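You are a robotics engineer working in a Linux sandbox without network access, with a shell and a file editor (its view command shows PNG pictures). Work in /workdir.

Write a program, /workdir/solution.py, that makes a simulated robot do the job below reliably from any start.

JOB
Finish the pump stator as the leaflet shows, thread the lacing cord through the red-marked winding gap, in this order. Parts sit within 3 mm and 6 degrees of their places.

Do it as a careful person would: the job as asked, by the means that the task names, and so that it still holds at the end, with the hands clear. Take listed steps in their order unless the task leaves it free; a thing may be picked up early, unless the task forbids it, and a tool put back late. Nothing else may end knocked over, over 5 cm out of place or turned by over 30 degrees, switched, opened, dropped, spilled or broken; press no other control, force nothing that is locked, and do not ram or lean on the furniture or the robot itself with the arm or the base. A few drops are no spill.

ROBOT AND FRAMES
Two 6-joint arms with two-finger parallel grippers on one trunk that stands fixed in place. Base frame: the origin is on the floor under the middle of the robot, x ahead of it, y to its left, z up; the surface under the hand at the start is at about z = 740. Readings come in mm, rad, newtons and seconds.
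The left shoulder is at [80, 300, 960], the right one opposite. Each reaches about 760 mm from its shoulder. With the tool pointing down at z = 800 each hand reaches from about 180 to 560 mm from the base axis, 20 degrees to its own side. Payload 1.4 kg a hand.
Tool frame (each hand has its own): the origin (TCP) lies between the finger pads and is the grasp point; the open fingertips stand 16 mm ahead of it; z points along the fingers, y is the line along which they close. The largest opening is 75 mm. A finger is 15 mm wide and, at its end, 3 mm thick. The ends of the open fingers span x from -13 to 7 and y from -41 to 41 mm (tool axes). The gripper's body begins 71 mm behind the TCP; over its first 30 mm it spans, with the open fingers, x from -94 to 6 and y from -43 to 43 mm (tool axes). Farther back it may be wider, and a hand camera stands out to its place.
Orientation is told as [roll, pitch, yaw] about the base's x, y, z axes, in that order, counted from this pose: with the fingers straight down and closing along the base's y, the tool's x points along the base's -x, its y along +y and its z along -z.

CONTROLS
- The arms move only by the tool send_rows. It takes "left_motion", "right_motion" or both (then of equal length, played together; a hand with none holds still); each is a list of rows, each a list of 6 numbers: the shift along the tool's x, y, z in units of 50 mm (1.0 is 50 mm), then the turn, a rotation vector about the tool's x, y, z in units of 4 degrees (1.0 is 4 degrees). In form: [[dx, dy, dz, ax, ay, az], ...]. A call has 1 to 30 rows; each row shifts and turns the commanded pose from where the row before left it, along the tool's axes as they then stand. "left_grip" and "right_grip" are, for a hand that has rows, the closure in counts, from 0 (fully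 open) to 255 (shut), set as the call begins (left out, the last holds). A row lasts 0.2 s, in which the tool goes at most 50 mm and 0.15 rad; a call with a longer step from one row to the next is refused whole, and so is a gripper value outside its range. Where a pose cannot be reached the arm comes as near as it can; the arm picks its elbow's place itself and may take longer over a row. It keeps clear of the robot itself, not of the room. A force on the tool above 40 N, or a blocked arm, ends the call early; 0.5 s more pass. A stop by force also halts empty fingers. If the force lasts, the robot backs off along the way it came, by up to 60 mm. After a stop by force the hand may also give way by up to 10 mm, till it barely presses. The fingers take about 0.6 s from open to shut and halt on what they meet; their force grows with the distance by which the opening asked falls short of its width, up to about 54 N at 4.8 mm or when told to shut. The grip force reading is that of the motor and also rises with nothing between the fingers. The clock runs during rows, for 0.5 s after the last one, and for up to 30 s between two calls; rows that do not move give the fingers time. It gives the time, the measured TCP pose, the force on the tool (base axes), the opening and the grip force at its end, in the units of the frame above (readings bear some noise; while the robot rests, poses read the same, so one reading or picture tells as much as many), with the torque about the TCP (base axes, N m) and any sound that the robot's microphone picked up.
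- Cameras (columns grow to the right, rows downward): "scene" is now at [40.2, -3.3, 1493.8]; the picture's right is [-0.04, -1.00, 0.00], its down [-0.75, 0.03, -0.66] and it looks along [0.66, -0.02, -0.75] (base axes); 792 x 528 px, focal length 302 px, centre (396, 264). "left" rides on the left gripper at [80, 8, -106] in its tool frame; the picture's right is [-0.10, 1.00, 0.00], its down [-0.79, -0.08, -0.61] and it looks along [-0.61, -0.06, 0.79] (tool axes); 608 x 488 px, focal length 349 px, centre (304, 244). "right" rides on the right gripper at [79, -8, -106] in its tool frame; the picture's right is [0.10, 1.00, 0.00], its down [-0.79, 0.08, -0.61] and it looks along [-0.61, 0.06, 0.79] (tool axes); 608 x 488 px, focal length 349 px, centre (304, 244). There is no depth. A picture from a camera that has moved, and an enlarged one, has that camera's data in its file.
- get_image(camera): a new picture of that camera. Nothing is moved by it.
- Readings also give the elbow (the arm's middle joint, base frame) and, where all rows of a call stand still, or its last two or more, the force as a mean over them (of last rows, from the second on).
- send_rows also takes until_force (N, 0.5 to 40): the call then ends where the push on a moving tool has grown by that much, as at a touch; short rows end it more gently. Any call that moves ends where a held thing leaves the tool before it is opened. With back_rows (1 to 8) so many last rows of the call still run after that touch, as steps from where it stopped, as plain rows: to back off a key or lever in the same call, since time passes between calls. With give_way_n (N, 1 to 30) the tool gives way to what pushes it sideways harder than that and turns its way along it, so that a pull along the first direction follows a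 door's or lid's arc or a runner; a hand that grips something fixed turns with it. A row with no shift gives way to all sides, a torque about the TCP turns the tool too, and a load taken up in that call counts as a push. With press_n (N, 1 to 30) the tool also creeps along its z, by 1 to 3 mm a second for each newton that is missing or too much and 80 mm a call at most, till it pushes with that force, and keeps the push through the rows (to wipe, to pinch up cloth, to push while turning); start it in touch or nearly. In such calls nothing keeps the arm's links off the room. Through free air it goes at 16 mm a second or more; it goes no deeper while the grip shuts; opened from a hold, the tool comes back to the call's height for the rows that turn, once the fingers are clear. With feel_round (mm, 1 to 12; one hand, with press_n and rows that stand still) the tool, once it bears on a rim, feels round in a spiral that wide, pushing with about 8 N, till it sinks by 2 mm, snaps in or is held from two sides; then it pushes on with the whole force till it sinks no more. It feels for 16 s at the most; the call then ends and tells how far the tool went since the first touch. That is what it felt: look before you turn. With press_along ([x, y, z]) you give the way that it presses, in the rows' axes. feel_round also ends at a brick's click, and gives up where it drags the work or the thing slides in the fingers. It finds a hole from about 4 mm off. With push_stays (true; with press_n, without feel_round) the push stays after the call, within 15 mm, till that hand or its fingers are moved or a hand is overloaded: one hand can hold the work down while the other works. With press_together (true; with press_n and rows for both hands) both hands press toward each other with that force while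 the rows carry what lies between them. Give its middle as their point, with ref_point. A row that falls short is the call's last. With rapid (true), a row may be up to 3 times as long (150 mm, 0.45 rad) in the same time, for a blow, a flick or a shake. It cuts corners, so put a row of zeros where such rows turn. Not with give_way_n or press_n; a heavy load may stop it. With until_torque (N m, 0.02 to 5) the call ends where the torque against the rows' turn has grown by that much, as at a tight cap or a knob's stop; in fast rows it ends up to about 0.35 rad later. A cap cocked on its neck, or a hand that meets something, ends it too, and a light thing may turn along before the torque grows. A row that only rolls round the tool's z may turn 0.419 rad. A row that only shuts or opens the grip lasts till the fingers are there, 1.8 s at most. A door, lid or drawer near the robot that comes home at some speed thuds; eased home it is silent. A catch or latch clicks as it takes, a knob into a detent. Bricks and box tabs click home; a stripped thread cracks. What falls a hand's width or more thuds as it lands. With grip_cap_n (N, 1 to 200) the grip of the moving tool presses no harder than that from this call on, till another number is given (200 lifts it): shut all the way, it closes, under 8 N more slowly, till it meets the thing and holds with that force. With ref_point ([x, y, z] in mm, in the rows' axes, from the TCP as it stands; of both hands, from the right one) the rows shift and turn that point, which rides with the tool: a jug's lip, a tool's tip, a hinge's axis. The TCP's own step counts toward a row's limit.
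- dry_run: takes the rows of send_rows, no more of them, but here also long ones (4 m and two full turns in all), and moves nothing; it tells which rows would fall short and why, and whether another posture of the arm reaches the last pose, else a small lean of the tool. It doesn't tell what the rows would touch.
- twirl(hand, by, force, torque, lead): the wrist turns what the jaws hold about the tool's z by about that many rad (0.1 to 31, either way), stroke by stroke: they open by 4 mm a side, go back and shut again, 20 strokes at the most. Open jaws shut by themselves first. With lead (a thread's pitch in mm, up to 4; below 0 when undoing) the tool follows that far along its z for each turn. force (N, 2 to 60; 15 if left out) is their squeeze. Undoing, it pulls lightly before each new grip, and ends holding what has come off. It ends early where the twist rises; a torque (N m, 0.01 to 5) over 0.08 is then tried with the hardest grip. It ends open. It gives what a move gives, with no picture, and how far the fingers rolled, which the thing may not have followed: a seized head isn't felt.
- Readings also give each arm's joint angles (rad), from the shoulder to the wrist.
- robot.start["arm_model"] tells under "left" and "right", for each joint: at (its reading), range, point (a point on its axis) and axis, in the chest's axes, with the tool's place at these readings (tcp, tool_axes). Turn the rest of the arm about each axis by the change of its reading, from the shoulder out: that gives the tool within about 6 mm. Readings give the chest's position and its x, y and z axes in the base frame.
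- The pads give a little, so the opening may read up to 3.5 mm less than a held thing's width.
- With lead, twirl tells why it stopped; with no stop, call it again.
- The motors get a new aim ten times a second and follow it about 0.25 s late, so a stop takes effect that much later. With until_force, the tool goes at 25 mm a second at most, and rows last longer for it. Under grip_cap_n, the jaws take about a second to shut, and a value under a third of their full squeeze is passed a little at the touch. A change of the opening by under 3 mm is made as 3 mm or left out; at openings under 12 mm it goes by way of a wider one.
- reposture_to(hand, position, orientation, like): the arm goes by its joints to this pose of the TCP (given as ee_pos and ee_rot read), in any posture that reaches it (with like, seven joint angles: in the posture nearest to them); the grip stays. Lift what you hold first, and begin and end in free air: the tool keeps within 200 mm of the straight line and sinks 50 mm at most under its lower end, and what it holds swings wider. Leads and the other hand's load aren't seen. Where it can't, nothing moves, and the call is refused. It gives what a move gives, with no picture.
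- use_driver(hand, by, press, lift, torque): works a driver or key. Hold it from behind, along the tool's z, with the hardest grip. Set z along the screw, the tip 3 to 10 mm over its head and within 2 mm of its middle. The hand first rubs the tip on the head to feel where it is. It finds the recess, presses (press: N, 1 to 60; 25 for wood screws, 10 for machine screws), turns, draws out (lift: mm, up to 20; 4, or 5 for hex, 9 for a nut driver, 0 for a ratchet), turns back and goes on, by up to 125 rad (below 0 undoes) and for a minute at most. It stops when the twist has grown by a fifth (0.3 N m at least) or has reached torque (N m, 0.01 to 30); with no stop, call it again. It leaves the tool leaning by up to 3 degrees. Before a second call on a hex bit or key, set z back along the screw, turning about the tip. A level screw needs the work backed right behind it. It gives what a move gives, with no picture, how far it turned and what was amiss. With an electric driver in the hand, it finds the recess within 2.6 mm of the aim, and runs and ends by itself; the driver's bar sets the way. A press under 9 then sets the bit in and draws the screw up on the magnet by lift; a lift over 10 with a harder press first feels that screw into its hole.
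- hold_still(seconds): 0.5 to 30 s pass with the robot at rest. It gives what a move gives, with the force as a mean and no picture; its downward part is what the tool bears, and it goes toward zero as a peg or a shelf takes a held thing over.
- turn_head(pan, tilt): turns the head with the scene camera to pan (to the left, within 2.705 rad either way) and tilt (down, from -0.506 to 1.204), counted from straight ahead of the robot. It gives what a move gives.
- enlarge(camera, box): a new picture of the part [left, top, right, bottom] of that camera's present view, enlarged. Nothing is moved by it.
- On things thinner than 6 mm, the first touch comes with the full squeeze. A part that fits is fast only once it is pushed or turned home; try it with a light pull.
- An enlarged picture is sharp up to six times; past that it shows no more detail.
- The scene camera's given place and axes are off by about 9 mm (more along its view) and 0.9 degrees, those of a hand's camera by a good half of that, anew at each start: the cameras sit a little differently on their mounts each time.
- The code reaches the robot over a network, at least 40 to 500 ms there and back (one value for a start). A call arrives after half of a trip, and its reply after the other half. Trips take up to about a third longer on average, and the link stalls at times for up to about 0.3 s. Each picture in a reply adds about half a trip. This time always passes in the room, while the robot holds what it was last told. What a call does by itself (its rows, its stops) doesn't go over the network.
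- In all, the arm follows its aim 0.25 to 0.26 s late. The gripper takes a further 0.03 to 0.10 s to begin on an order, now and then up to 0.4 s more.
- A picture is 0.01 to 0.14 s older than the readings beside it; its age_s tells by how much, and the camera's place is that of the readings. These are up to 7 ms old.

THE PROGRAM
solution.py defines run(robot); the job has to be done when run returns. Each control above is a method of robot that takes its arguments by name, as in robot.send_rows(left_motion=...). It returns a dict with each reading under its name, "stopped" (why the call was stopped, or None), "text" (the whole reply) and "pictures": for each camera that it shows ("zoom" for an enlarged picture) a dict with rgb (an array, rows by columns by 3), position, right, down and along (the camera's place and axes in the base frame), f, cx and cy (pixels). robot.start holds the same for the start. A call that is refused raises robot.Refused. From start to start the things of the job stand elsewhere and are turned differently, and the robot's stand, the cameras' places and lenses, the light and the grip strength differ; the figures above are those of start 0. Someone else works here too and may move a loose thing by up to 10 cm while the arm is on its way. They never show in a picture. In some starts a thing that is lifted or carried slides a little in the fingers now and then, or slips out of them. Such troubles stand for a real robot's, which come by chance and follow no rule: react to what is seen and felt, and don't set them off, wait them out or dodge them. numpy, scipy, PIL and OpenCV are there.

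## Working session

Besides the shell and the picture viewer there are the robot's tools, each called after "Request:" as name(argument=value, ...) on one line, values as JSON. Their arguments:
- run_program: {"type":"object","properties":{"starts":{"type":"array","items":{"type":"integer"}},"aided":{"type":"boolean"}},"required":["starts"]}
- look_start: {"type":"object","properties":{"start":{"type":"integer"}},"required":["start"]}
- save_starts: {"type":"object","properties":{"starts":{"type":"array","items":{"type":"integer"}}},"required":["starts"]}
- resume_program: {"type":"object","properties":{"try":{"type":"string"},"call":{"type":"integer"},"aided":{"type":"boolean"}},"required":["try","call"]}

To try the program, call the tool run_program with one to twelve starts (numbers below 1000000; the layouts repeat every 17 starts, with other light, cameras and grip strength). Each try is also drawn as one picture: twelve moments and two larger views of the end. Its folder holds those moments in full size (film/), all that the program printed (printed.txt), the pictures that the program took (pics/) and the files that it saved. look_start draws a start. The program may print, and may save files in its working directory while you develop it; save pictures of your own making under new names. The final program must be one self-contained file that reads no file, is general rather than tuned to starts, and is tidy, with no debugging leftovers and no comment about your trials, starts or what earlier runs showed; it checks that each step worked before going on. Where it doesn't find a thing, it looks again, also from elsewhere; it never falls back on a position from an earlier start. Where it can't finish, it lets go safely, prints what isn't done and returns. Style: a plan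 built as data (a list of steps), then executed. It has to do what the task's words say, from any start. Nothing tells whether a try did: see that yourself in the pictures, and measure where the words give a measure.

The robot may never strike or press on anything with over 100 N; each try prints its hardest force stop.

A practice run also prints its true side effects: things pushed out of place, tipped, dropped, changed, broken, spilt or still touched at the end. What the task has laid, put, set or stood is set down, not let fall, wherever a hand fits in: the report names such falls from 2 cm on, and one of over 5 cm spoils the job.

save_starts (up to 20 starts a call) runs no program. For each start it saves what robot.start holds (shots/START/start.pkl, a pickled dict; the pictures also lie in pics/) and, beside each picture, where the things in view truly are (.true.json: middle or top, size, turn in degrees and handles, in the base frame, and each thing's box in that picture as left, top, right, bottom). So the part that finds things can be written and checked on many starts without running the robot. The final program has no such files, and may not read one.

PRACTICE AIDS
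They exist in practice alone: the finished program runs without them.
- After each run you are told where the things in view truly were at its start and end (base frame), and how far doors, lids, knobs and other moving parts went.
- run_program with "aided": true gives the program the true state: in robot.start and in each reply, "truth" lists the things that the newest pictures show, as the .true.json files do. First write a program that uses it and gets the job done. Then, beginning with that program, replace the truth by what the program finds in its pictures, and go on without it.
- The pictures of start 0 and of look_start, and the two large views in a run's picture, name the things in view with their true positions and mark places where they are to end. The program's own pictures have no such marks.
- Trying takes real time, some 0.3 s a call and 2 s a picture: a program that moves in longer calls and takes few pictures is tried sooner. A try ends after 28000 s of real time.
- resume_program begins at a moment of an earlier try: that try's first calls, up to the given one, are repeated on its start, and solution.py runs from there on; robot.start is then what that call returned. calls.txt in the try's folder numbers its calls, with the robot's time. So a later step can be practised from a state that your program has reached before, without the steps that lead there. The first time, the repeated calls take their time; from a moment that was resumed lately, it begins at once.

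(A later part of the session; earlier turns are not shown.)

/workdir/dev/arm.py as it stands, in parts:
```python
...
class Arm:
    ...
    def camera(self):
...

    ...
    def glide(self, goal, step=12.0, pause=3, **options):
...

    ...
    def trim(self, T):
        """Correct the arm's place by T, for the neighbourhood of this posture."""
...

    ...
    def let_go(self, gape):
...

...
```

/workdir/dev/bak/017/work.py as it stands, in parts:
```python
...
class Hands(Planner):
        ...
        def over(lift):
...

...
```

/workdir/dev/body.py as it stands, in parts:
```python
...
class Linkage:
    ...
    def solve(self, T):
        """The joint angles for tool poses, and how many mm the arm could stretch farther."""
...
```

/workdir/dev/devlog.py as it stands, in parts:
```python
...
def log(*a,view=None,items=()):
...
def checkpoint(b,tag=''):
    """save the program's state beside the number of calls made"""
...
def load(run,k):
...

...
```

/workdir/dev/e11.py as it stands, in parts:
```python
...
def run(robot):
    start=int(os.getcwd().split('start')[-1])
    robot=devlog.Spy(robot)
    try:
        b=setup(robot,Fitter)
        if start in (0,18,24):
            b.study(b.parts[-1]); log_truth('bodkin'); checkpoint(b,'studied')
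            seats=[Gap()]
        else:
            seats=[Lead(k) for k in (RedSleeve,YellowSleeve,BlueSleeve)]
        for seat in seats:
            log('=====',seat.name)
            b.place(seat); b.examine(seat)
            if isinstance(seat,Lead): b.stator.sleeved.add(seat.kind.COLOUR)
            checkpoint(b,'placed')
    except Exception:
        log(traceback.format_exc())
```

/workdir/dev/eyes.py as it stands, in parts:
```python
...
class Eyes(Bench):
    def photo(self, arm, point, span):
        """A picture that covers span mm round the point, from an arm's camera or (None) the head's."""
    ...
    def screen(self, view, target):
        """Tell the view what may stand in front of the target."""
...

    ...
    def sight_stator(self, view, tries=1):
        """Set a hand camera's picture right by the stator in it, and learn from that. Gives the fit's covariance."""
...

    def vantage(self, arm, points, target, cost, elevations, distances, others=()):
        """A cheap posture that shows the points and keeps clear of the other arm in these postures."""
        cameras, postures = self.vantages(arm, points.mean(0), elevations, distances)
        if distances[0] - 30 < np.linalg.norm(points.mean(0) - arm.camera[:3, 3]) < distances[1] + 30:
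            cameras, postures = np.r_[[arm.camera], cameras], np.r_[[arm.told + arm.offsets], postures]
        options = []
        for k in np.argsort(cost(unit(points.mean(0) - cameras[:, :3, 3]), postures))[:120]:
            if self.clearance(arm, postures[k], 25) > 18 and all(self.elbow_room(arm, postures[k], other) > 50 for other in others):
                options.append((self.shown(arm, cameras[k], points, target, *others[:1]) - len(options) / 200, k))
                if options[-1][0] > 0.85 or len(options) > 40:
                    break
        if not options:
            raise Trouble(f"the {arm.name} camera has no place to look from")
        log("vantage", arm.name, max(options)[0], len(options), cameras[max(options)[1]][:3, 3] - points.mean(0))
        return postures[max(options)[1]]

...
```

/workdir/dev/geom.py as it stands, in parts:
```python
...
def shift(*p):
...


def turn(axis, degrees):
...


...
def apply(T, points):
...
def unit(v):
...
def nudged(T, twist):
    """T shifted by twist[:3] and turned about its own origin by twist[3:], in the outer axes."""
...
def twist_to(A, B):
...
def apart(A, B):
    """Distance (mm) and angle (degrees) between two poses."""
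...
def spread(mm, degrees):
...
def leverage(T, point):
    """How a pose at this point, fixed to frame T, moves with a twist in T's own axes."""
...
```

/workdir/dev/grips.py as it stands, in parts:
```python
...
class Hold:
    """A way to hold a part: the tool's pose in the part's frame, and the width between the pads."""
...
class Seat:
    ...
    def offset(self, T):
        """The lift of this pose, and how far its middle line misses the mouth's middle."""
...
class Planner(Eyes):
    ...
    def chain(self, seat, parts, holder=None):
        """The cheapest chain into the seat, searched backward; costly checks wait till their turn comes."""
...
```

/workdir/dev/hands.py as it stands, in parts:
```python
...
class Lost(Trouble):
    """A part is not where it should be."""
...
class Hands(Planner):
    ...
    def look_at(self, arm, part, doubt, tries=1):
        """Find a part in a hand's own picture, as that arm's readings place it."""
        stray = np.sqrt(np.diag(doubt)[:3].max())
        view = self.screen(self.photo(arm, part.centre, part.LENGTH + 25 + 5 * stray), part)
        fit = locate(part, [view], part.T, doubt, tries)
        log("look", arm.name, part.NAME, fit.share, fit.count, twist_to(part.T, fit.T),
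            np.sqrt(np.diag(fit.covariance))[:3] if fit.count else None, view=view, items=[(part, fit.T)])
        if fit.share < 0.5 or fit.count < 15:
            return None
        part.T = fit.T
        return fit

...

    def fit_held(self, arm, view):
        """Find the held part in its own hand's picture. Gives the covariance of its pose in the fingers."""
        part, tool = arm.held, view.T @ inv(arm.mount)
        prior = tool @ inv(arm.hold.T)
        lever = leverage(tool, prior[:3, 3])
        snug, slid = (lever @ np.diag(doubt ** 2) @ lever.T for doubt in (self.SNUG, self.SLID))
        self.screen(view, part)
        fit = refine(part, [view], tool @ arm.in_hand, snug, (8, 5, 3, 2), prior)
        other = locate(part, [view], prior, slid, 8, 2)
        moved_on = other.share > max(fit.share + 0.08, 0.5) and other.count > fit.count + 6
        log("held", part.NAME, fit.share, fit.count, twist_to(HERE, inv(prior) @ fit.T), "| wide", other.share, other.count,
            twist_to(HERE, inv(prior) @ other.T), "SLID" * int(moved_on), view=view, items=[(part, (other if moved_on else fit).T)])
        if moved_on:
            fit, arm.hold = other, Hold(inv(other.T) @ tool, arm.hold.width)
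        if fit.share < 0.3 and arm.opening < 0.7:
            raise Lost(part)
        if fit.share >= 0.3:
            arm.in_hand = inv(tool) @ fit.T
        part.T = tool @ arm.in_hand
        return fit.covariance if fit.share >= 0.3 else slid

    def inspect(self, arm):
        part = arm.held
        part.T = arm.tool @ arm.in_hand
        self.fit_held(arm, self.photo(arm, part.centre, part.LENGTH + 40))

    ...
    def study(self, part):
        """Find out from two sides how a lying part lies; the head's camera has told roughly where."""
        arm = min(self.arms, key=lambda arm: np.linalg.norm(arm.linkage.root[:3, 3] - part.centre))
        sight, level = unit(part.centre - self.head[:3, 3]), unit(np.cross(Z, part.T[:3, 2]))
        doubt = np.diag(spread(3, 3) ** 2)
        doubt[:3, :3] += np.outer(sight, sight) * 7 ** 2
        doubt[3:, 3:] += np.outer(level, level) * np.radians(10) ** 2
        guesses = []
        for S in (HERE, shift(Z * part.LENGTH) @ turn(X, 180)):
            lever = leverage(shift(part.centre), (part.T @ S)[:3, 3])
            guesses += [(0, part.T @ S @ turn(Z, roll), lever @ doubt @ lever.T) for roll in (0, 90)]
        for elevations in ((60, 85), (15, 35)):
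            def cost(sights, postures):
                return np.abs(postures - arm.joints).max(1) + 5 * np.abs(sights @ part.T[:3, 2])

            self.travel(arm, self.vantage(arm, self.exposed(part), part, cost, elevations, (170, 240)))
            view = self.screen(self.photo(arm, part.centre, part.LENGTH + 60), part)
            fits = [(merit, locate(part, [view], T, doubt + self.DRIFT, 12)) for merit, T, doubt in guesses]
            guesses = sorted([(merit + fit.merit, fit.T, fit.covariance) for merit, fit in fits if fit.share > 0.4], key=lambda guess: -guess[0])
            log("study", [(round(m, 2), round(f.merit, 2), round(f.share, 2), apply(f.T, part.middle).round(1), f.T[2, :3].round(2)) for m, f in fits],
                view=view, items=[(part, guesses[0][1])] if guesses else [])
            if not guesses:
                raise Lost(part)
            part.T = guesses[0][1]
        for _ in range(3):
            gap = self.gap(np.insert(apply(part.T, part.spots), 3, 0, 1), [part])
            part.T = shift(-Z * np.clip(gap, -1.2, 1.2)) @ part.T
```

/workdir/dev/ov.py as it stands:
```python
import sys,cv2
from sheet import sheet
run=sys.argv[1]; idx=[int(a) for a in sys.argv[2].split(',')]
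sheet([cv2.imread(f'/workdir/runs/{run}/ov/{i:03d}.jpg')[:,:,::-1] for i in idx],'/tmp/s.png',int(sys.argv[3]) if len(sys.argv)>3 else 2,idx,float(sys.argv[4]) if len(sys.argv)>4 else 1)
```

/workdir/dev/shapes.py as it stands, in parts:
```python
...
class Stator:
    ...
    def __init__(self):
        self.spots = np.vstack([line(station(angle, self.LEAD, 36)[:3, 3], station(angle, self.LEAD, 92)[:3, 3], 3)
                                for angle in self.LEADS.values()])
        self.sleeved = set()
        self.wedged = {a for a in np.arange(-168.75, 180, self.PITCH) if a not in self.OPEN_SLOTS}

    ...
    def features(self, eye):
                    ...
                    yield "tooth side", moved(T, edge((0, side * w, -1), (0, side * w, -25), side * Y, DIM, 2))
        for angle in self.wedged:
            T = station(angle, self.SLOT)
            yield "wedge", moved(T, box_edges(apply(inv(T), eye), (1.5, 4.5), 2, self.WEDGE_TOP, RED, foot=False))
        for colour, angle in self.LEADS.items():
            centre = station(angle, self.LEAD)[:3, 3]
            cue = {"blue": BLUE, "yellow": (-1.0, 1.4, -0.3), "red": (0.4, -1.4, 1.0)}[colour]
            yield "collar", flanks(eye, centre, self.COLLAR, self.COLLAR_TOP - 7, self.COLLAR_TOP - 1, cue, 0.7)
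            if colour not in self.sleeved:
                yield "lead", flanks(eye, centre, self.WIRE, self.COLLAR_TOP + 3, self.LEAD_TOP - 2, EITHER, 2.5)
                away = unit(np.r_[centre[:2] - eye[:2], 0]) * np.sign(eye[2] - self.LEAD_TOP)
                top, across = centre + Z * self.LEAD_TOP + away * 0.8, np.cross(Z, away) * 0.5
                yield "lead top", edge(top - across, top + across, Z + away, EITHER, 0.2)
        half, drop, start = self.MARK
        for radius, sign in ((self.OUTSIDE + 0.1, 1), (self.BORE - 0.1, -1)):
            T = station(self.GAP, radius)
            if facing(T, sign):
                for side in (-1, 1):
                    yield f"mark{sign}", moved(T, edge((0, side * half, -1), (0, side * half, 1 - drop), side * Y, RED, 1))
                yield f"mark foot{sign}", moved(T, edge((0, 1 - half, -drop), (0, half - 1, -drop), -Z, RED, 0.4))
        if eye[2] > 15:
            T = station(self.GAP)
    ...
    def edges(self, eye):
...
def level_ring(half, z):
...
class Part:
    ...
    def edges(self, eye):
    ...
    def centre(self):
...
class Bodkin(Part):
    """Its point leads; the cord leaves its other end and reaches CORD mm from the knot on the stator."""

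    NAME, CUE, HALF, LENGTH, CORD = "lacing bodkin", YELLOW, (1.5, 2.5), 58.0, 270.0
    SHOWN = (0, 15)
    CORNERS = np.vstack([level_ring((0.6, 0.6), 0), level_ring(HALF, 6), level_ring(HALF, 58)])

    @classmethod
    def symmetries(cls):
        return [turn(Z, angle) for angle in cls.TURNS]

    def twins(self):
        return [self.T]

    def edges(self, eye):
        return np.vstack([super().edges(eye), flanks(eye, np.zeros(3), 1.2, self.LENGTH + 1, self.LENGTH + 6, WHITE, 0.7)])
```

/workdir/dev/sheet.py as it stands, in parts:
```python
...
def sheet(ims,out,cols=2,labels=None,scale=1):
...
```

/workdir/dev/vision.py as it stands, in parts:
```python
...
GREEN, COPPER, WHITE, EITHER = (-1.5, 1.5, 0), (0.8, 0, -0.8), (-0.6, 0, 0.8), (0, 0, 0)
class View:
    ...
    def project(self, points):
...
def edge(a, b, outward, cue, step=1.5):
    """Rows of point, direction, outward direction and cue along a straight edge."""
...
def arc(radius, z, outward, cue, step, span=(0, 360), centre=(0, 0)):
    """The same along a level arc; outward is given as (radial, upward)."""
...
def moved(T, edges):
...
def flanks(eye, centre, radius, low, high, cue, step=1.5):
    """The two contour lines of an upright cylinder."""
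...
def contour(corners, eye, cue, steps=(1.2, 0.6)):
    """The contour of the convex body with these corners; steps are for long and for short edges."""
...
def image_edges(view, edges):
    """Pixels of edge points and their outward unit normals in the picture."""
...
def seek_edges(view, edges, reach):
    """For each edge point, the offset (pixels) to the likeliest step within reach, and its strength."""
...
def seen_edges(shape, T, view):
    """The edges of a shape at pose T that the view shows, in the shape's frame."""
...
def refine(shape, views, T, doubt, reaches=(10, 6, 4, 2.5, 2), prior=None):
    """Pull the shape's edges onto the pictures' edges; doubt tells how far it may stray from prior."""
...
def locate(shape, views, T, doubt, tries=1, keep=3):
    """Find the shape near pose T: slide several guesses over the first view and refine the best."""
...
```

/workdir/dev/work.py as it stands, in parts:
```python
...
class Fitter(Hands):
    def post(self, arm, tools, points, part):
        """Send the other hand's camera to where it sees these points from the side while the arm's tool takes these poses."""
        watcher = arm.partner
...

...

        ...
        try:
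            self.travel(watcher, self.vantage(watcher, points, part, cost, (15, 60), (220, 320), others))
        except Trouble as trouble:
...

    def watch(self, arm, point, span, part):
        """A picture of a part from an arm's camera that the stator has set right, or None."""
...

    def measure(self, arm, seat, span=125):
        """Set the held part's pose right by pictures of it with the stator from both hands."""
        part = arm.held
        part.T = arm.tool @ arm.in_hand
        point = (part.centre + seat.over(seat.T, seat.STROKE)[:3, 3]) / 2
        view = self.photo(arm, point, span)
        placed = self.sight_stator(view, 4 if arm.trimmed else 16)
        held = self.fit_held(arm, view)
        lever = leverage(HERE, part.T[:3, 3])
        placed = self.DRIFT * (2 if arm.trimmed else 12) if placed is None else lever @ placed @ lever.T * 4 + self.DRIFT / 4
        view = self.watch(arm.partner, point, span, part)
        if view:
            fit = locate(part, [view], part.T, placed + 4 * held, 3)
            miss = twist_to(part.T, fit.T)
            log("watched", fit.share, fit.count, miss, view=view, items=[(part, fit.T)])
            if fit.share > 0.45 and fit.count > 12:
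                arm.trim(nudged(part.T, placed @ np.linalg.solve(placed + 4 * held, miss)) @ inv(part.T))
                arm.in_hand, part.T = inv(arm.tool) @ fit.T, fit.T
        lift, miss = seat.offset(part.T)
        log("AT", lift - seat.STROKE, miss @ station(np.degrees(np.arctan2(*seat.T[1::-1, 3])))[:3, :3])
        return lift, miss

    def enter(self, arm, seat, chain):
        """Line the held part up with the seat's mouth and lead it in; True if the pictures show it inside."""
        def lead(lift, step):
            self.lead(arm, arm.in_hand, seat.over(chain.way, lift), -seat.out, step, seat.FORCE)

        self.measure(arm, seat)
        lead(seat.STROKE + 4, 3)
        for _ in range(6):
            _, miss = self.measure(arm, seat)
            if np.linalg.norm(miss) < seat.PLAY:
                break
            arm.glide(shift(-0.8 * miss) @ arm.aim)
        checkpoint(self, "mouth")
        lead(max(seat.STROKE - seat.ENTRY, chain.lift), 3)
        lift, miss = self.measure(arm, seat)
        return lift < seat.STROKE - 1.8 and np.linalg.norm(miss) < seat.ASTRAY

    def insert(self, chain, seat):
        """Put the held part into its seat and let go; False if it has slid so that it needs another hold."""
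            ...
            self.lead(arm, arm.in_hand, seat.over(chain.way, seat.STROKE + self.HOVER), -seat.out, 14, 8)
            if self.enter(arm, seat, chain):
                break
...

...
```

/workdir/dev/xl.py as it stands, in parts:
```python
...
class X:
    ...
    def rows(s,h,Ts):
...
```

```bash
cd /workdir/runs; awk '/===== blue/,0' 018_start2/log.txt | grep -v "settle\|TRUTH" | cut -c1-200
```

```text
  312 c121 t249 ===== blue sleeve on its lead 
  313 c121 t249 chain 0.00 [('right', 13)] 3.00 
  313 c121 t249 vantage right 1.00 1 [ 36.81 156.53 119.09] 
  323 c124 t260 look right blue sleeve 1.00 123 [-0.2   0.53  0.72 -0.47  1.09  0.1 ] [0.28 1.13 1.11] [ov60]
  327 c127 t265 look right blue sleeve 1.00 110 [-1.14 -0.42 -0.68  0.17  0.11  0.08] [0.1  0.29 0.1 ] [ov61]
  332 c130 t271 closed 6.20 [-0.55 -0.22 -0.44  0.21 -0.41  0.22] [0.64 0.5  0.72] 
  337 c132 t274 held blue sleeve 1.00 84 [-0.21 -0.2   0.49 -0.12  0.26  0.09] | wide 1.00 84 [-0.24 -0.2   0.49 -0.12  0.5   0.17]  [ov62]
  337 c132 t274 chain 0.00 [('right', 40)] 3.00 
  354 c134 t285 vantage left 0.92 1 [-158.61  219.96  165.27] 
  360 c136 t289 stator left 0.63 295 [-2.87 -0.88 -2.15 -0.31 -0.03 -0.06] [ov63]
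  360 c136 t289 CHECKPOINT 136 approach 
  363 c137 t289 stator right 1.00 7 [-0.25 -0.25 -0.43 -0.02  0.    0.01] [ov64]
  363 c137 t289 held blue sleeve 0.67 56 [-0.52 -0.07  0.21 -0.09  0.4  -0.  ] | wide 0.87 77 [-10.59  -0.8   -3.29  -0.85   8.75   0.13] SLID [ov65]
  365 c138 t289 stator left 0.65 289 [-0.16  0.17  0.13 -0.04  0.05 -0.03] [ov66]
  366 c138 t289 watched 1.00 67 [-7.88 -7.84  5.15 -5.64  7.22 -0.03] [ov67]
  366 c138 t289 AT 43.08 [0.08 2.02 0.  ] 
  371 c138 t289 chain 5.59 [('right', 40)] 3.00 
  381 c139 t300 vantage left 1.00 1 [-158.13  220.1   168.02] 
  381 c139 t300 CHECKPOINT 139 approach 
  382 c140 t300 stator right 0.71 12 [-0.61 -0.01 -0.54 -0.02 -0.    0.02] [ov68]
  382 c140 t300 held blue sleeve 0.85 75 [-0.25 -0.05 -0.18 -0.06  0.15 -0.01] | wide 0.92 84 [-3.66 -0.15 -2.08 -0.09  2.58  0.18]  [ov69]
  385 c141 t300 stator left 0.64 285 [-0.11  0.12  0.15 -0.01  0.02  0.  ] [ov70]
  385 c141 t300 watched 0.25 18 [-4.82 -4.46  3.04 -0.76  0.91 -0.08] [ov71]
  385 c141 t300 AT 37.08 [ 3.16 -0.87  0.  ] 
  385 c141 t300   lead 26.08 [ 0.4  -3.25  0.  ] lag [ 1.6  -0.51  0.48] [-0.13 -0.3   0.24] 
  389 c142 t303   lead 6.75 [ 0.97 -1.26  0.  ] lag [ 1.98 -0.9   6.65] [3.88 3.38 1.3 ] 
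  391 c143 t305   lead 6.74 [ 0.69 -0.63  0.  ] lag [ 2.46 -0.82  3.34] [3.19 2.95 1.84] 
  394 c144 t306   lead 3.63 [ 0.58 -0.11  0.  ] lag [ 2.79 -0.79  3.07] [1.21 1.28 0.24] 
  396 c145 t307   lead 0.62 [ 0.  -0.2  0. ] lag [ 2.55 -0.95  3.58] [-0.4   0.13 -0.16] 
  398 c146 t307 stator right 0.75 61 [ 1.5  -0.73 -0.09 -0.08 -0.04  0.01] [ov72]
  398 c146 t307 held blue sleeve 0.89 78 [ 0.12 -0.02 -0.12  0.09 -0.15  0.1 ] | wide 0.89 78 [-0.39 -0.02 -0.47  0.17 -0.86  0.35]  [ov73]
  401 c147 t307 stator left 0.64 266 [ 0.17 -0.23 -0.12 -0.02 -0.05  0.09] [ov74]
  401 c147 t307 watched 0.11 8 [-4.5  -3.64  3.48  0.33 -0.23  1.  ] [ov75]
  401 c147 t307 AT 11.88 [1.12 1.36 0.  ] 
  401 c147 t307   lead 7.88 [ 1.69 -0.51  0.  ] lag [ 2.55 -0.95  3.57] [-0.4   0.13 -0.16] 
  405 c148 t311   lead 5.52 [ 1.01 -0.06  0.  ] lag [ 2.97 -0.74  2.96] [-0.12  0.04  0.25] 
  408 c149 t312   lead 3.62 [-0.02 -0.3   0.  ] lag [ 2.59 -0.98  2.11] [-0.22  0.    0.24] 
  411 c150 t314   lead -0.13 [0.9  0.32 0.  ] lag [ 3.38 -0.64  3.33] [ 0.44  0.4  -0.23] 
  412 c151 t314 stator right 0.67 60 [-0.19  0.04 -0.2  -0.    0.01  0.01] [ov76]
  412 c151 t314 held blue sleeve 0.85 75 [ 0.03 -0.   -0.2   0.11 -0.07  0.1 ] | wide 0.88 75 [ 9.18  0.48  4.86  0.5  -6.69 -0.26]  [ov77]
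  415 c152 t314 stator left 0.59 239 [ 0.1  -0.13 -0.1   0.01 -0.01 -0.  ] [ov78]
  415 c152 t314 watched 0.28 20 [-3.83 -3.07  2.42 -0.03  0.14  0.41] [ov79]
  415 c152 t314 AT 4.00 [-0.06  0.7   0.  ] 
  421 c154 t317 stator right 0.70 62 [-0.02 -0.15  0.17 -0.01  0.03 -0.02] [ov80]
  421 c154 t317 held blue sleeve 0.88 77 [ 0.11 -0.03 -0.12  0.12 -0.13  0.14] | wide 0.90 78 [ 0.5  -0.01  0.04  0.19 -1.47  0.36]  [ov81]
  423 c155 t317 stator left 0.63 263 [ 0.03 -0.05 -0.07  0.01 -0.   -0.01] [ov82]
  424 c155 t317 watched 0.37 26 [-4.64 -3.74  3.36 -0.61  0.96  0.38] [ov83]
  424 c155 t317 AT 6.30 [ 0.14 -0.36  0.  ] 
  424 c155 t317 CHECKPOINT 155 mouth 
  424 c155 t317   lead 14.30 [-0.27 -0.27  0.  ] lag [ 3.1  -0.78  0.98] [-2.04 -1.09 -0.94] 
  427 c156 t320   lead 10.75 [-0.23 -0.58  0.  ] lag [ 2.84 -1.25  1.51] [2.48 2.35 0.94] 
  429 c157 t322   lead 7.23 [-0.19 -0.44  0.  ] lag [ 2.71 -1.59  2.01] [4.21 3.24 1.79] 
  432 c158 t323   lead 3.26 [-0.23  0.21  0.  ] lag [ 2.38 -1.25  2.95] [2.88 2.34 1.03] 
  434 c159 t324   lead 1.72 [-0.77 -0.43  0.  ] lag [ 1.88 -1.72  2.02] [0.13 0.43 0.42] 
  436 c160 t326   lead -1.95 [0.1  0.01 0.  ] lag [ 2.1  -1.57  3.94] [3.89 2.62 0.93] 
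  438 c161 t326 stator right 0.76 75 [-0.15  0.41  0.26 -0.   -0.01  0.  ] [ov84]
  438 c161 t326 held blue sleeve 0.86 76 [ 0.1  -0.03 -0.1   0.08 -0.13  0.1 ] | wide 0.96 81 [ 9.15  0.46  4.86  0.44 -6.89 -0.34]  [ov85]
  441 c162 t326 stator left 0.59 229 [ 0.01 -0.03 -0.01  0.   -0.04 -0.02] [ov86]
  441 c162 t326 watched 0.36 27 [-3.64 -2.79  1.25 -0.36  0.38  0.36] [ov87]
  441 c162 t326 AT -10.19 [-0.41  0.02  0.  ] 
  441 c162 t326   lead 40.81 [-0.08  0.41  0.  ] lag [ 2.1  -1.57  3.94] [3.89 2.62 0.93] 
  444 c163 t329   lead 33.71 [-0.34  0.11  0.  ] lag [ 1.82 -1.79  4.04] [4.59 3.33 1.38] 
  447 c164 t330   lead 27.75 [0.29 0.57 0.  ] lag [ 2.47 -1.23  3.02] [0.51 0.35 0.39] 
  449 c165 t332   lead 20.83 [0.25 0.52 0.  ] lag [ 2.45 -1.21  2.93] [2.05 1.28 0.63] 
  451 c166 t333   lead 13.21 [0.81 0.87 0.  ] lag [ 3.02 -0.79  3.53] [3.27 2.29 0.68] 
  453 c167 t334   lead 7.18 [1.81 1.15 0.  ] lag [ 4.09 -0.41  2.94] [2.06 1.76 0.91] 
  456 c168 t336   lead 3.55 [2.27 1.94 0.  ] lag [4.85 0.53 2.96] [2.65 2.04 0.91] 
  459 c169 t337   lead 3.43 [2.42 1.77 0.  ] lag [5.4  0.72 0.57] [-0.32 -0.25  0.97] 
  461 c170 t339   lead 2.83 [2.32 1.87 0.  ] lag [ 5.79  1.17 -1.33] [-2.65 -1.73  0.47] 
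  464 c171 t340   lead 1.23 [2.52 2.08 0.  ] lag [ 6.45  1.75 -2.23] [-0.5   0.21  1.78] 
  466 c172 t341   lead -0.47 [2.43 1.87 0.  ] lag [ 6.87  1.97 -1.75] [-2.14 -1.05  1.19] 
  466 c172 t341 CHECKPOINT 172 release 
  467 c173 t341 stator right 0.76 98 [-0.74  0.32  0.2   0.05  0.07  0.01] [ov88]
  467 c173 t341 held blue sleeve 0.80 70 [ 0.17 -0.   -0.16  0.1  -0.15  0.1 ] | wide 0.87 74 [ 9.52  0.47  5.03  0.5  -6.83 -0.26]  [ov89]
  470 c174 t341 stator left 0.62 190 [ 0.01  0.05  0.1  -0.03  0.12 -0.1 ] [ov90]
  470 c174 t341 watched 0.44 33 [-1.78 -1.27  0.85  0.35 -0.42  0.16] [ov91]
  470 c174 t341 AT -51.81 [-1.2  1.9  0. ] 
  478 c177 t348 stator left 0.56 194 [-0.02 -0.05 -0.05 -0.01 -0.07  0.03] [ov92]
  480 c178 t348 stator right 0.64 43 [-0.04 -0.34 -0.25  0.04  0.03  0.01] [ov93]
  480 c178 t348 examine left [(0.3), (0.25), (0.21), (0.25), (0.23), (0.21), (0.19), (0.17), (0.16), (0.13)] [ov94]
  480 c178 t348 examine right [(0.3), (0.25), (0.21), (0.25), (0.23), (0.21), (0.19), (0.17), (0.16), (0.13)] [ov95]
  480 c178 t348 SEATED 0.32 78 [-0.78  0.05 -0.26  0.21 -0.44 -0.01] 
  480 c178 t348 CHECKPOINT 178 placed 
```

```bash
cd /workdir/dev; ./py ov.py 018_start2 62,65,67,69,71,79 3 0.9; cp /tmp/s.png /tmp/a.png; ./py - <<'EOF'
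import cv2
from sheet import sheet
L=[('018_start0',13),('018_start0',14),('018_start0',15),('018_start18',13),('018_start18',14),('018_start18',15),('018_start24',13),('018_start24',14),('018_start0',16)]
import devlog
ims=[devlog.load(r,k).rgb[::-1,::-1][60:430] for r,k in L]
sheet(ims,'/tmp/b.png',3,[f'{r[-2:]} {k}' for r,k in L],0.9)
EOF
```

```text
(no output)
```

View /tmp/a.png

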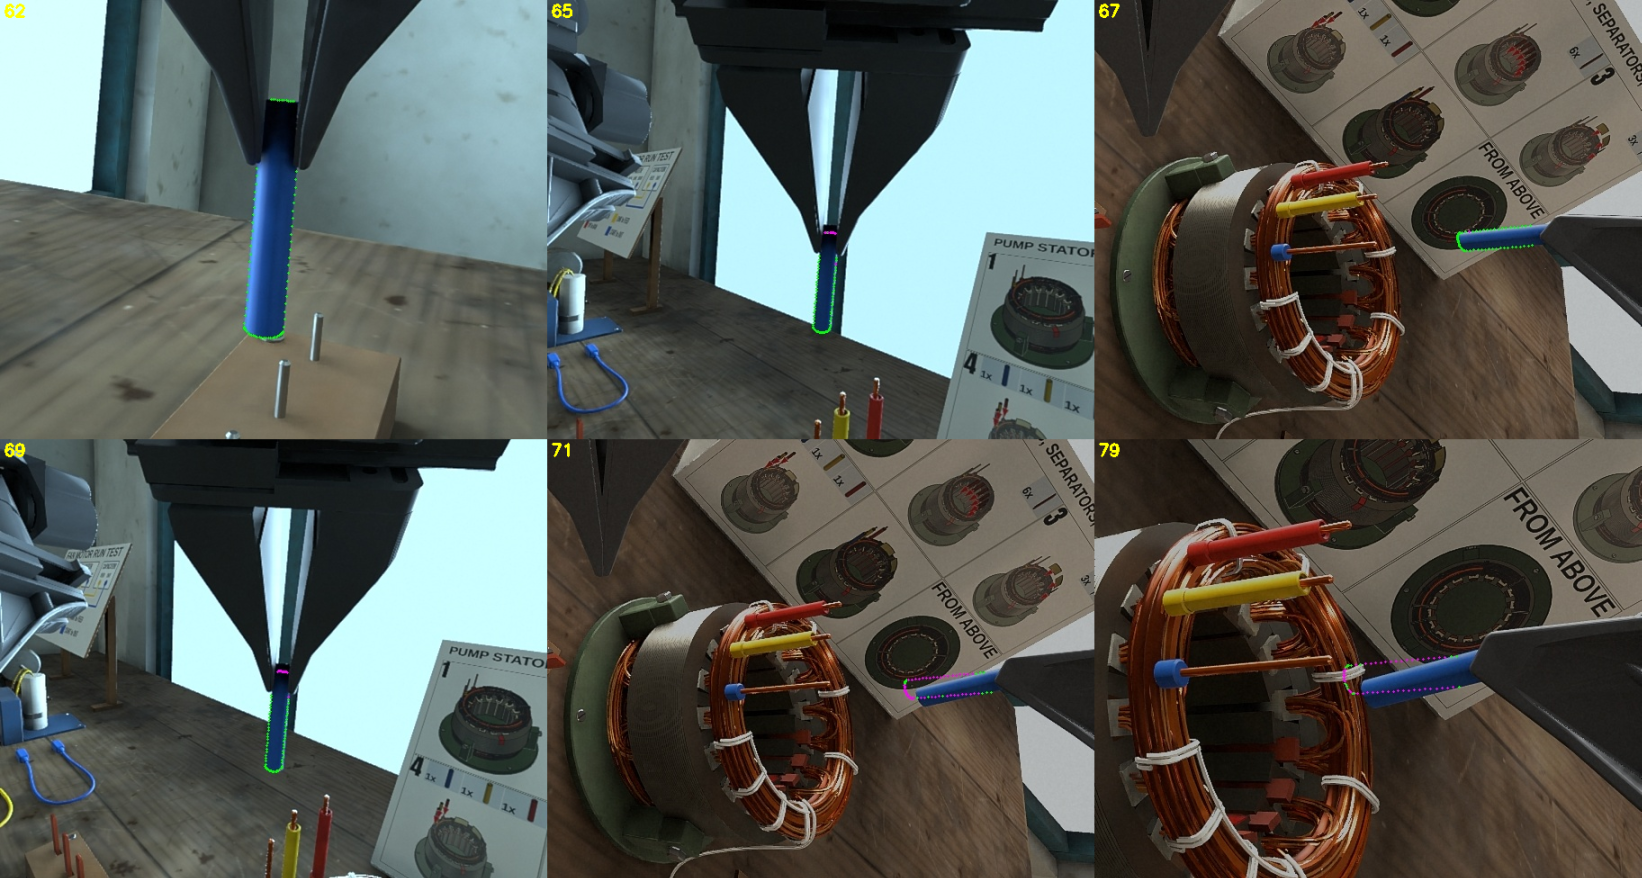

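View /tmp/b.png

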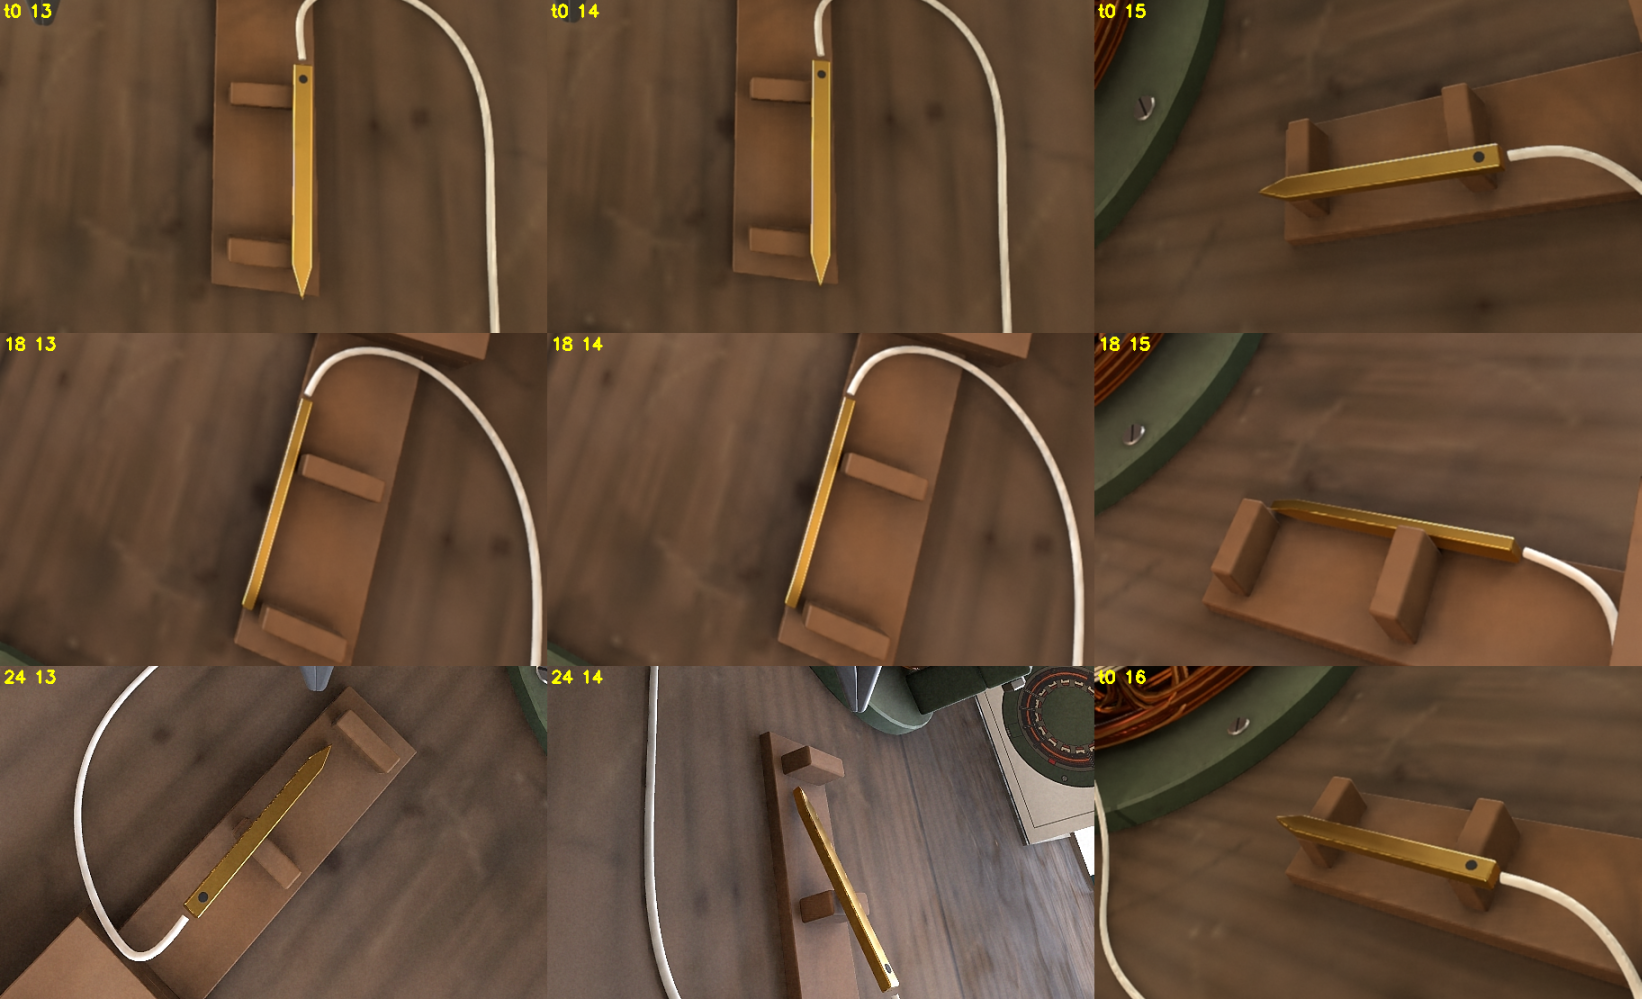

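```bash
cd /workdir/dev; python3 - <<'EOF'
s=open('shapes.py').read()
s=s.replace("CORNERS = np.vstack([level_ring((0.6, 0.6), 0), level_ring(HALF, 6), level_ring(HALF, 58)])","CORNERS = np.vstack([level_ring((1.5, 0.3), 0), level_ring(HALF, 9), level_ring(HALF, 58)])")
s=s.replace("self.LENGTH + 1, self.LENGTH + 6, WHITE, 0.7)","self.LENGTH + 2, self.LENGTH + 5, WHITE, 0.7)")
open('shapes.py','w').write(s)
EOF
cat > /tmp/t3.py <<'EOF'
import devlog,cv2,sys
from work import *
from sheet import sheet
L=[('018_start0',13,0),('018_start0',15,0),('018_start18',13,0),('018_start18',15,0),('018_start24',13,0),('018_start0',16,0)]
ims=[]
for r,k,_ in L:
    v=devlog.load(r,k); T=v.items[0][1]; p=Bodkin(T)
    fits=[locate(p,[v],T@turn(Z,roll),spread(2,3),8) for roll in (0,90)]
    print(r,k,[(round(f.share,2),round(f.merit,2),apply(f.T,Z*29).round(1),f.T[2,:3].round(2)) for f in fits])
    f=max(fits,key=lambda f:f.merit)
    s=3; c=v.project(apply(f.T,Z*33))[0]; im=v.rgb
    ax=v.project(apply(f.T,Z*0))[0]-c; ang=np.degrees(np.arctan2(ax[1],ax[0]))
    M=cv2.getRotationMatrix2D(tuple(c.tolist()),ang,s*1.6); M[:,2]+=np.array([800,80])-c
    im=cv2.warpAffine(im,M,(1600,160),flags=cv2.INTER_CUBIC)
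    e=moved(f.T,seen_edges(p,f.T,v)); px,n,_=image_edges(v,e); off,st=seek_edges(v,e,4)
    for q,nn,o,t in zip(px,n,off,st):
        a=M@np.r_[q,1]; b=M@np.r_[q+nn*o,1]
        cv2.circle(im,tuple(a.round().astype(int).tolist()),1,(0,255,255),-1)
        cv2.circle(im,tuple(b.round().astype(int).tolist()),2,(0,255,0) if t>0.2 else (255,0,255),-1)
    ims.append(im)
sheet(ims,'/tmp/s.png',1)
EOF
./py /tmp/t3.py
```

```text
018_start0 13 [(np.float64(0.79), np.float64(0.74), array([ -80.4, -150.6,  -80.1]), array([-0.01, -1.  ,  0.06])), (np.float64(0.61), np.float64(0.58), array([ -80.5, -149.8,  -81.7]), array([-1.  , -0.02,  0.04]))]
018_start0 15 [(np.float64(0.8), np.float64(0.74), array([ -82.7, -150.1,  -79.8]), array([-0.01, -0.99,  0.11])), (np.float64(0.56), np.float64(0.52), array([ -82.5, -149.3,  -79.4]), array([-0.99,  0.02,  0.11]))]
018_start18 13 [(np.float64(0.52), np.float64(0.58), array([ -59.8, -158.7,  -84.9]), array([ 0.09, -1.  , -0.02])), (np.float64(0.43), np.float64(0.42), array([ -58.1, -158.4,  -84.9]), array([-1.  , -0.04, -0.02]))]
018_start18 15 [(np.float64(0.45), np.float64(0.41), array([ -63. , -160.8,  -85.3]), array([ 0.04, -1.  , -0.01])), (np.float64(0.39), np.float64(0.4), array([ -64. , -158.9,  -84.3]), array([-1.  , -0.04, -0.01]))]
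018_start24 13 [(np.float64(0.81), np.float64(0.71), array([ -75.4, -167.3,  -88.2]), array([ 0.96,  0.01, -0.27])), (np.float64(0.61), np.float64(0.56), array([ -75.2, -166.5,  -86.5]), array([ 0.07, -0.97, -0.25]))]
018_start0 16 [(np.float64(0.83), np.float64(0.72), array([ -82.2, -149.5,  -80.5]), array([-0.07, -0.99,  0.07])), (np.float64(0.53), np.float64(0.47), array([ -82.2, -150.3,  -80.1]), array([-1.  ,  0.01,  0.06]))]
```

View /tmp/s.png

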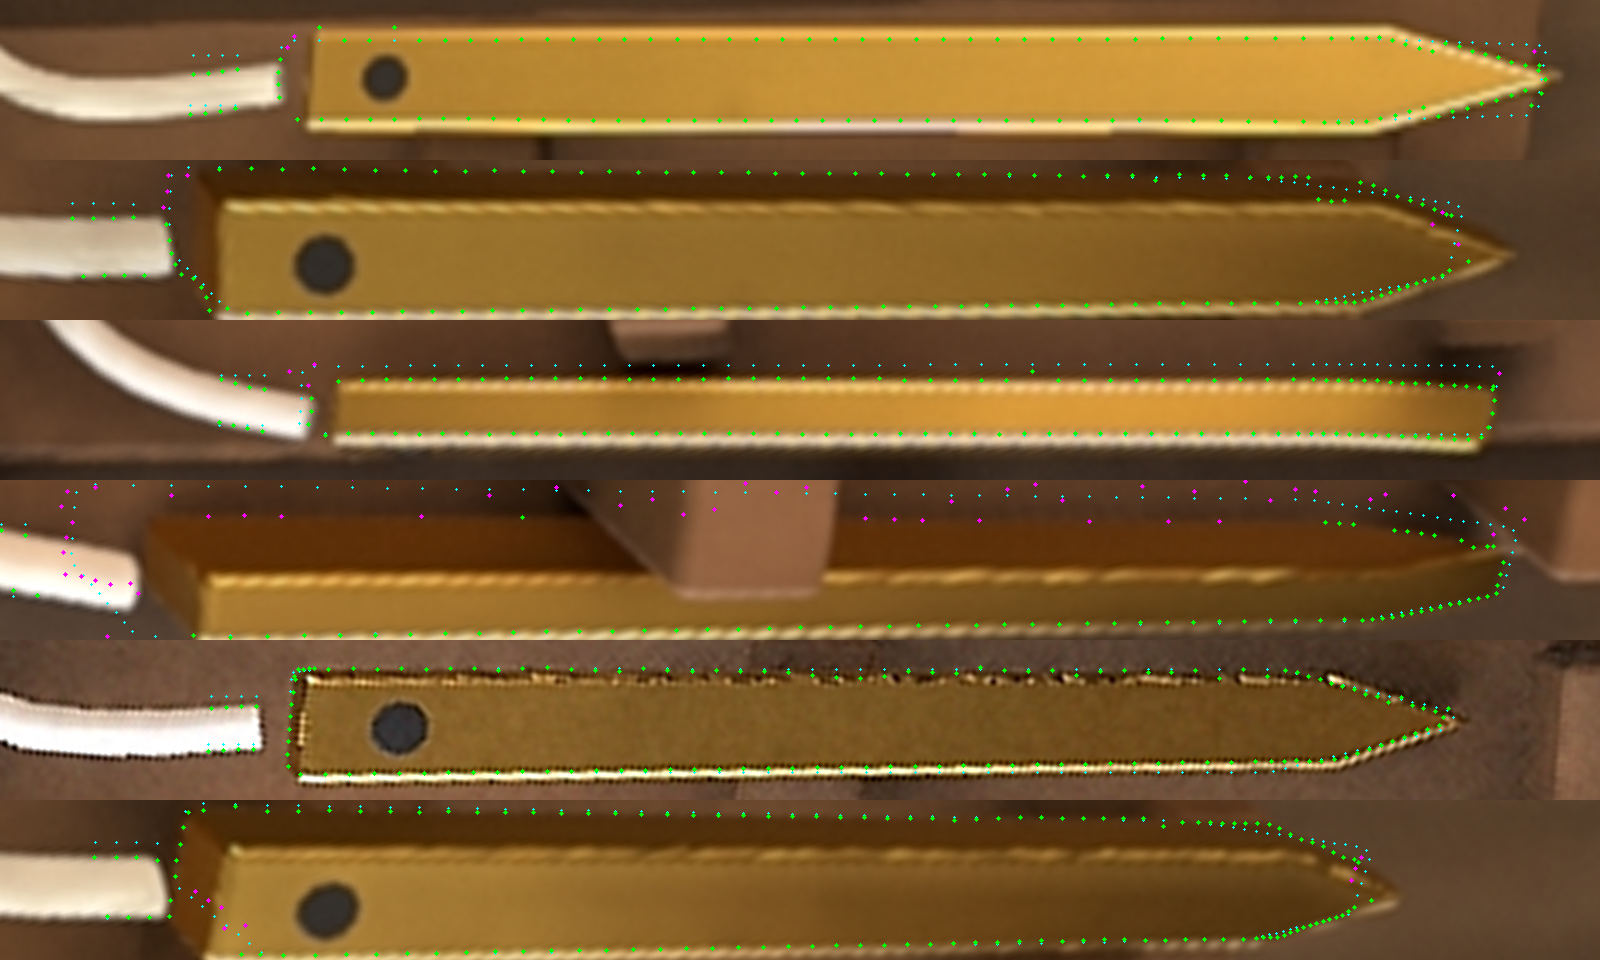

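```bash
cd /workdir/dev; python3 - <<'EOF'
s=open('shapes.py').read()
s=s.replace("CORNERS = np.vstack([level_ring((1.5, 0.3), 0), level_ring(HALF, 9), level_ring(HALF, 58)])","CORNERS = np.vstack([level_ring((1.35, 0.15), 0.4), level_ring((1.35, 2.3), 8), level_ring((1.35, 2.3), 57.9)])")
s=s.replace('''        return np.vstack([super().edges(eye), flanks(eye, np.zeros(3), 1.2, self.LENGTH + 2, self.LENGTH + 5, WHITE, 0.7)])
''','''        rows = [contour(self.CORNERS, eye, self.CUE, (1.5, 0.6)), flanks(eye, np.zeros(3), 0.95, 59.5, 61.5, WHITE, 0.5)]
        if abs(unit(eye - Z * self.EYE)[0]) > 0.3:
            face = shift(np.sign(eye[0]) * self.HALF[0], 0, self.EYE) @ turn(Y, 90)
            rows.append(moved(face, arc(1.1, 0, (1, 0), (-0.8, -0.2, 0.6), 0.35)))
        return np.vstack(rows)
''')
s=s.replace("    SHOWN = (0, 15)\n","    SHOWN, EYE = (0, 15), 54.0\n")
s=s.replace('''            if colour not in self.sleeved:
                yield "lead", flanks(eye, centre, self.WIRE, self.COLLAR_TOP + 3, self.LEAD_TOP - 2, EITHER, 2.5)
                away = unit(np.r_[centre[:2] - eye[:2], 0]) * np.sign(eye[2] - self.LEAD_TOP)
                top, across = centre + Z * self.LEAD_TOP + away * 0.8, np.cross(Z, away) * 0.5
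                yield "lead top", edge(top - across, top + across, Z + away, EITHER, 0.2)
''','''            yield "lead", flanks(eye, centre, self.WIRE, self.COLLAR_TOP + 3, self.LEAD_TOP - 2, EITHER, 2)
            away = unit(np.r_[centre[:2] - eye[:2], 0]) * np.sign(eye[2] - self.LEAD_TOP)
            top, across = centre + Z * self.LEAD_TOP + away * 0.8, np.cross(Z, away) * 0.5
            yield "lead top", edge(top - across, top + across, Z + away, EITHER, 0.2)
''')
s=s.replace("        self.sleeved = set()\n","")
open('shapes.py','w').write(s)

s=open('eyes.py').read()
s=s.replace('''        if distances[0] - 30 < np.linalg.norm(points.mean(0) - arm.camera[:3, 3]) < distances[1] + 30:
''','''        if stay and np.linalg.norm(points.mean(0) - arm.camera[:3, 3]) < distances[1] + 30:
''').replace("elevations, distances, others=()):","elevations, distances, others=(), stay=False):")
open('eyes.py','w').write(s)

s=open('hands.py').read()
a=s.index("    def fit_held"); b=s.index("    def inspect")
s=s[:a]+'''    def slack(self, arm, doubt):
        """The covariance of the held part's pose for this doubt in the tool's frame."""
        lever = leverage(arm.tool, (arm.tool @ arm.in_hand)[:3, 3])
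        return lever @ np.diag(doubt ** 2) @ lever.T

    def fit_held(self, arm, view):
        """Find the held part in its own hand's picture. Gives the covariance of its pose in the fingers."""
        part, prior = arm.held, arm.tool @ inv(arm.hold.T)
        self.screen(view, part)
        fit = refine(part, [view], arm.tool @ arm.in_hand, self.slack(arm, self.SNUG), (8, 5, 3, 2), prior)
        if fit.share < 0.7:
            other = locate(part, [view], prior, self.slack(arm, self.SLID), 8, 2)
            log("  wide", other.share, other.count, twist_to(HERE, inv(prior) @ other.T))
            if other.share > max(fit.share + 0.25, 0.6):
                log("SLID")
                fit, arm.hold = other, Hold(inv(other.T) @ arm.tool, arm.hold.width)
        log("held", part.NAME, fit.share, fit.count, twist_to(HERE, inv(prior) @ fit.T), view=view, items=[(part, fit.T)])
        if fit.share < 0.3 and arm.opening < 0.7:
            raise Lost(part)
        if fit.share >= 0.3:
            arm.in_hand = inv(arm.tool) @ fit.T
        part.T = arm.tool @ arm.in_hand
        return fit.covariance if fit.share >= 0.3 else self.slack(arm, self.SNUG)

'''+s[b:]
s=s.replace("if fit.share < 0.5 or fit.count < 15:","if fit.share < 0.45 or fit.count < 15:")
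s=s.replace("for merit, fit in fits if fit.share > 0.4]","for merit, fit in fits if fit.share > 0.3]")
s=s.replace("for elevations in ((60, 85), (15, 35)):","for elevations in ((65, 85), (25, 40)):")
s=s.replace("view = self.screen(self.photo(arm, part.centre, part.LENGTH + 60), part)","view = self.screen(self.photo(arm, part.centre, part.LENGTH + 70), part)")
open('hands.py','w').write(s)

s=open('work.py').read()
s=s.replace("(220, 320), others))","(220, 320), others, True))")
a=s.index("    def measure"); b=s.index("    def insert")
s=s[:a]+'''    def measure(self, arm, seat, span=125):
        """Set the held part's pose right by pictures of it with the stator; True if both hands' cameras agree on it."""
        part = arm.held
        part.T = arm.tool @ arm.in_hand
        point = (part.centre + seat.over(seat.T, seat.STROKE)[:3, 3]) / 2
        view = self.photo(arm, point, span)
        placed = self.sight_stator(view, 4 if arm.trimmed else 16)
        held = 4 * self.fit_held(arm, view)
        lever = leverage(HERE, part.T[:3, 3])
        placed = self.DRIFT * (2 if arm.trimmed else 12) if placed is None else 4 * lever @ placed @ lever.T + self.DRIFT / 4
        view = self.watch(arm.partner, point, span, part)
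        if not view:
            return False
        fit, slack = locate(part, [view], part.T, placed + held, 3), self.slack(arm, self.SLID)
        if fit.share < 0.85:
            other = locate(part, [view], part.T, placed + slack, 12)
            log("  wide", fit.share, fit.merit, "->", other.share, other.merit, twist_to(part.T, other.T))
            if other.merit > fit.merit + 0.12:
                fit, held = other, slack
        miss = twist_to(part.T, fit.T)
        log("watched", fit.share, fit.count, miss, view=view, items=[(part, fit.T)])
        if fit.share < 0.5 or fit.count < 12:
            return False
        arm.trim(nudged(part.T, placed @ np.linalg.solve(placed + held, miss)) @ inv(part.T))
        arm.in_hand, part.T = inv(arm.tool) @ fit.T, fit.T
        if (np.array(apart(inv(arm.hold.T), arm.in_hand)) > (3, 5)).any():
            log("SLID by watcher")
            arm.hold = Hold(inv(arm.in_hand), arm.hold.width)
        return True

    def enter(self, arm, seat, chain, strict):
        """Line the held part up with the seat's mouth and lead it in; True if the pictures show it inside."""
        def lead(lift, step):
            self.lead(arm, arm.in_hand, seat.over(chain.way, lift), -seat.out, step, seat.FORCE)

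        self.measure(arm, seat)
        lead(seat.STROKE + 4, 3)
        for _ in range(6):
            self.measure(arm, seat)
            _, miss = seat.offset(arm.held.T)
            log("AT", _ - seat.STROKE, miss)
            if np.linalg.norm(miss) < seat.PLAY:
                break
            arm.glide(shift(-0.8 * miss) @ arm.aim)
        checkpoint(self, "mouth")
        lead(max(seat.STROKE - seat.ENTRY, chain.lift), 3)
        agreed = self.measure(arm, seat)
        lift, miss = seat.offset(arm.held.T)
        log("ENTRY", agreed, lift - seat.STROKE, miss)
        return lift < seat.STROKE - 1.8 and np.linalg.norm(miss) < seat.ASTRAY and (agreed or not strict)

'''+s[b:]
s=s.replace('''        for _ in range(6):
            if arm.hold is not hold:
                return False
''','''        for attempt in range(6):
            if arm.hold is not hold:
                return False
''').replace("if self.enter(arm, seat, chain):","if self.enter(arm, seat, chain, attempt < 2):")
s=s.replace('''        self.measure(arm, seat)
        arm.let_go(5)''','''        self.measure(arm, seat)
        log("RELEASE", seat.offset(part.T))
        arm.let_go(5)''')
open('work.py','w').write(s)
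s=open('e11.py').read()
s=s.replace("            if isinstance(seat,Lead): b.stator.sleeved.add(seat.kind.COLOUR)\n","")
open('e11.py','w').write(s)
EOF
sed -i 's/spread(2,3),8)/spread(2,3),8)/; s/(round(f.share,2),round(f.merit,2),apply(f.T,Z\*29).round(1),f.T\[2,:3\].round(2))/f"{f.share:.2f} {f.merit:.2f} {apply(f.T,Z*29).round(1)} {f.T[2,:3].round(2)}"/' /tmp/t3.py; ./py /tmp/t3.py; grep -n "sleeved" *.py | grep -v old_
```

```text
018_start0 13 ['0.77 0.70 [ -80.3 -150.6  -79.4] [-0.06 -1.    0.06]', '0.79 0.71 [ -80.6 -149.6  -81.4] [-1.   -0.01  0.04]']
018_start0 15 ['0.59 0.56 [ -82.3 -150.1  -79.9] [-0.03 -0.99  0.1 ]', '0.73 0.66 [ -82.3 -149.1  -80.3] [-1.    0.01  0.05]']
018_start18 13 ['0.92 0.75 [ -59.4 -158.3  -85.1] [ 0.03 -1.   -0.02]', '0.35 0.35 [ -58.3 -158.5  -84.7] [-1.   -0.04 -0.02]']
018_start18 15 ['0.50 0.49 [ -62.1 -160.7  -85.5] [ 0.02 -1.   -0.02]', '0.35 0.33 [ -63.1 -160.4  -85.4] [-1.   -0.04 -0.03]']
018_start24 13 ['0.68 0.64 [ -75.6 -166.   -87.3] [ 0.97  0.02 -0.25]', '0.46 0.47 [ -74.8 -166.8  -87.1] [ 0.03 -0.97 -0.25]']
018_start0 16 ['0.73 0.65 [ -82.9 -150.4  -79.3] [ 0.01 -1.    0.06]', '0.73 0.65 [ -82.2 -149.9  -80.3] [-1.    0.    0.04]']
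feas.py:6:def stator_dist(p,sleeved=(),seps=()):
feas.py:11:        d.append(rod_distance(p,f+Z*31,f+Z*91.5,1.5)); d.append(rod_distance(p,f+Z*31,f+Z*(80 if c in sleeved else 35),4.2))
```

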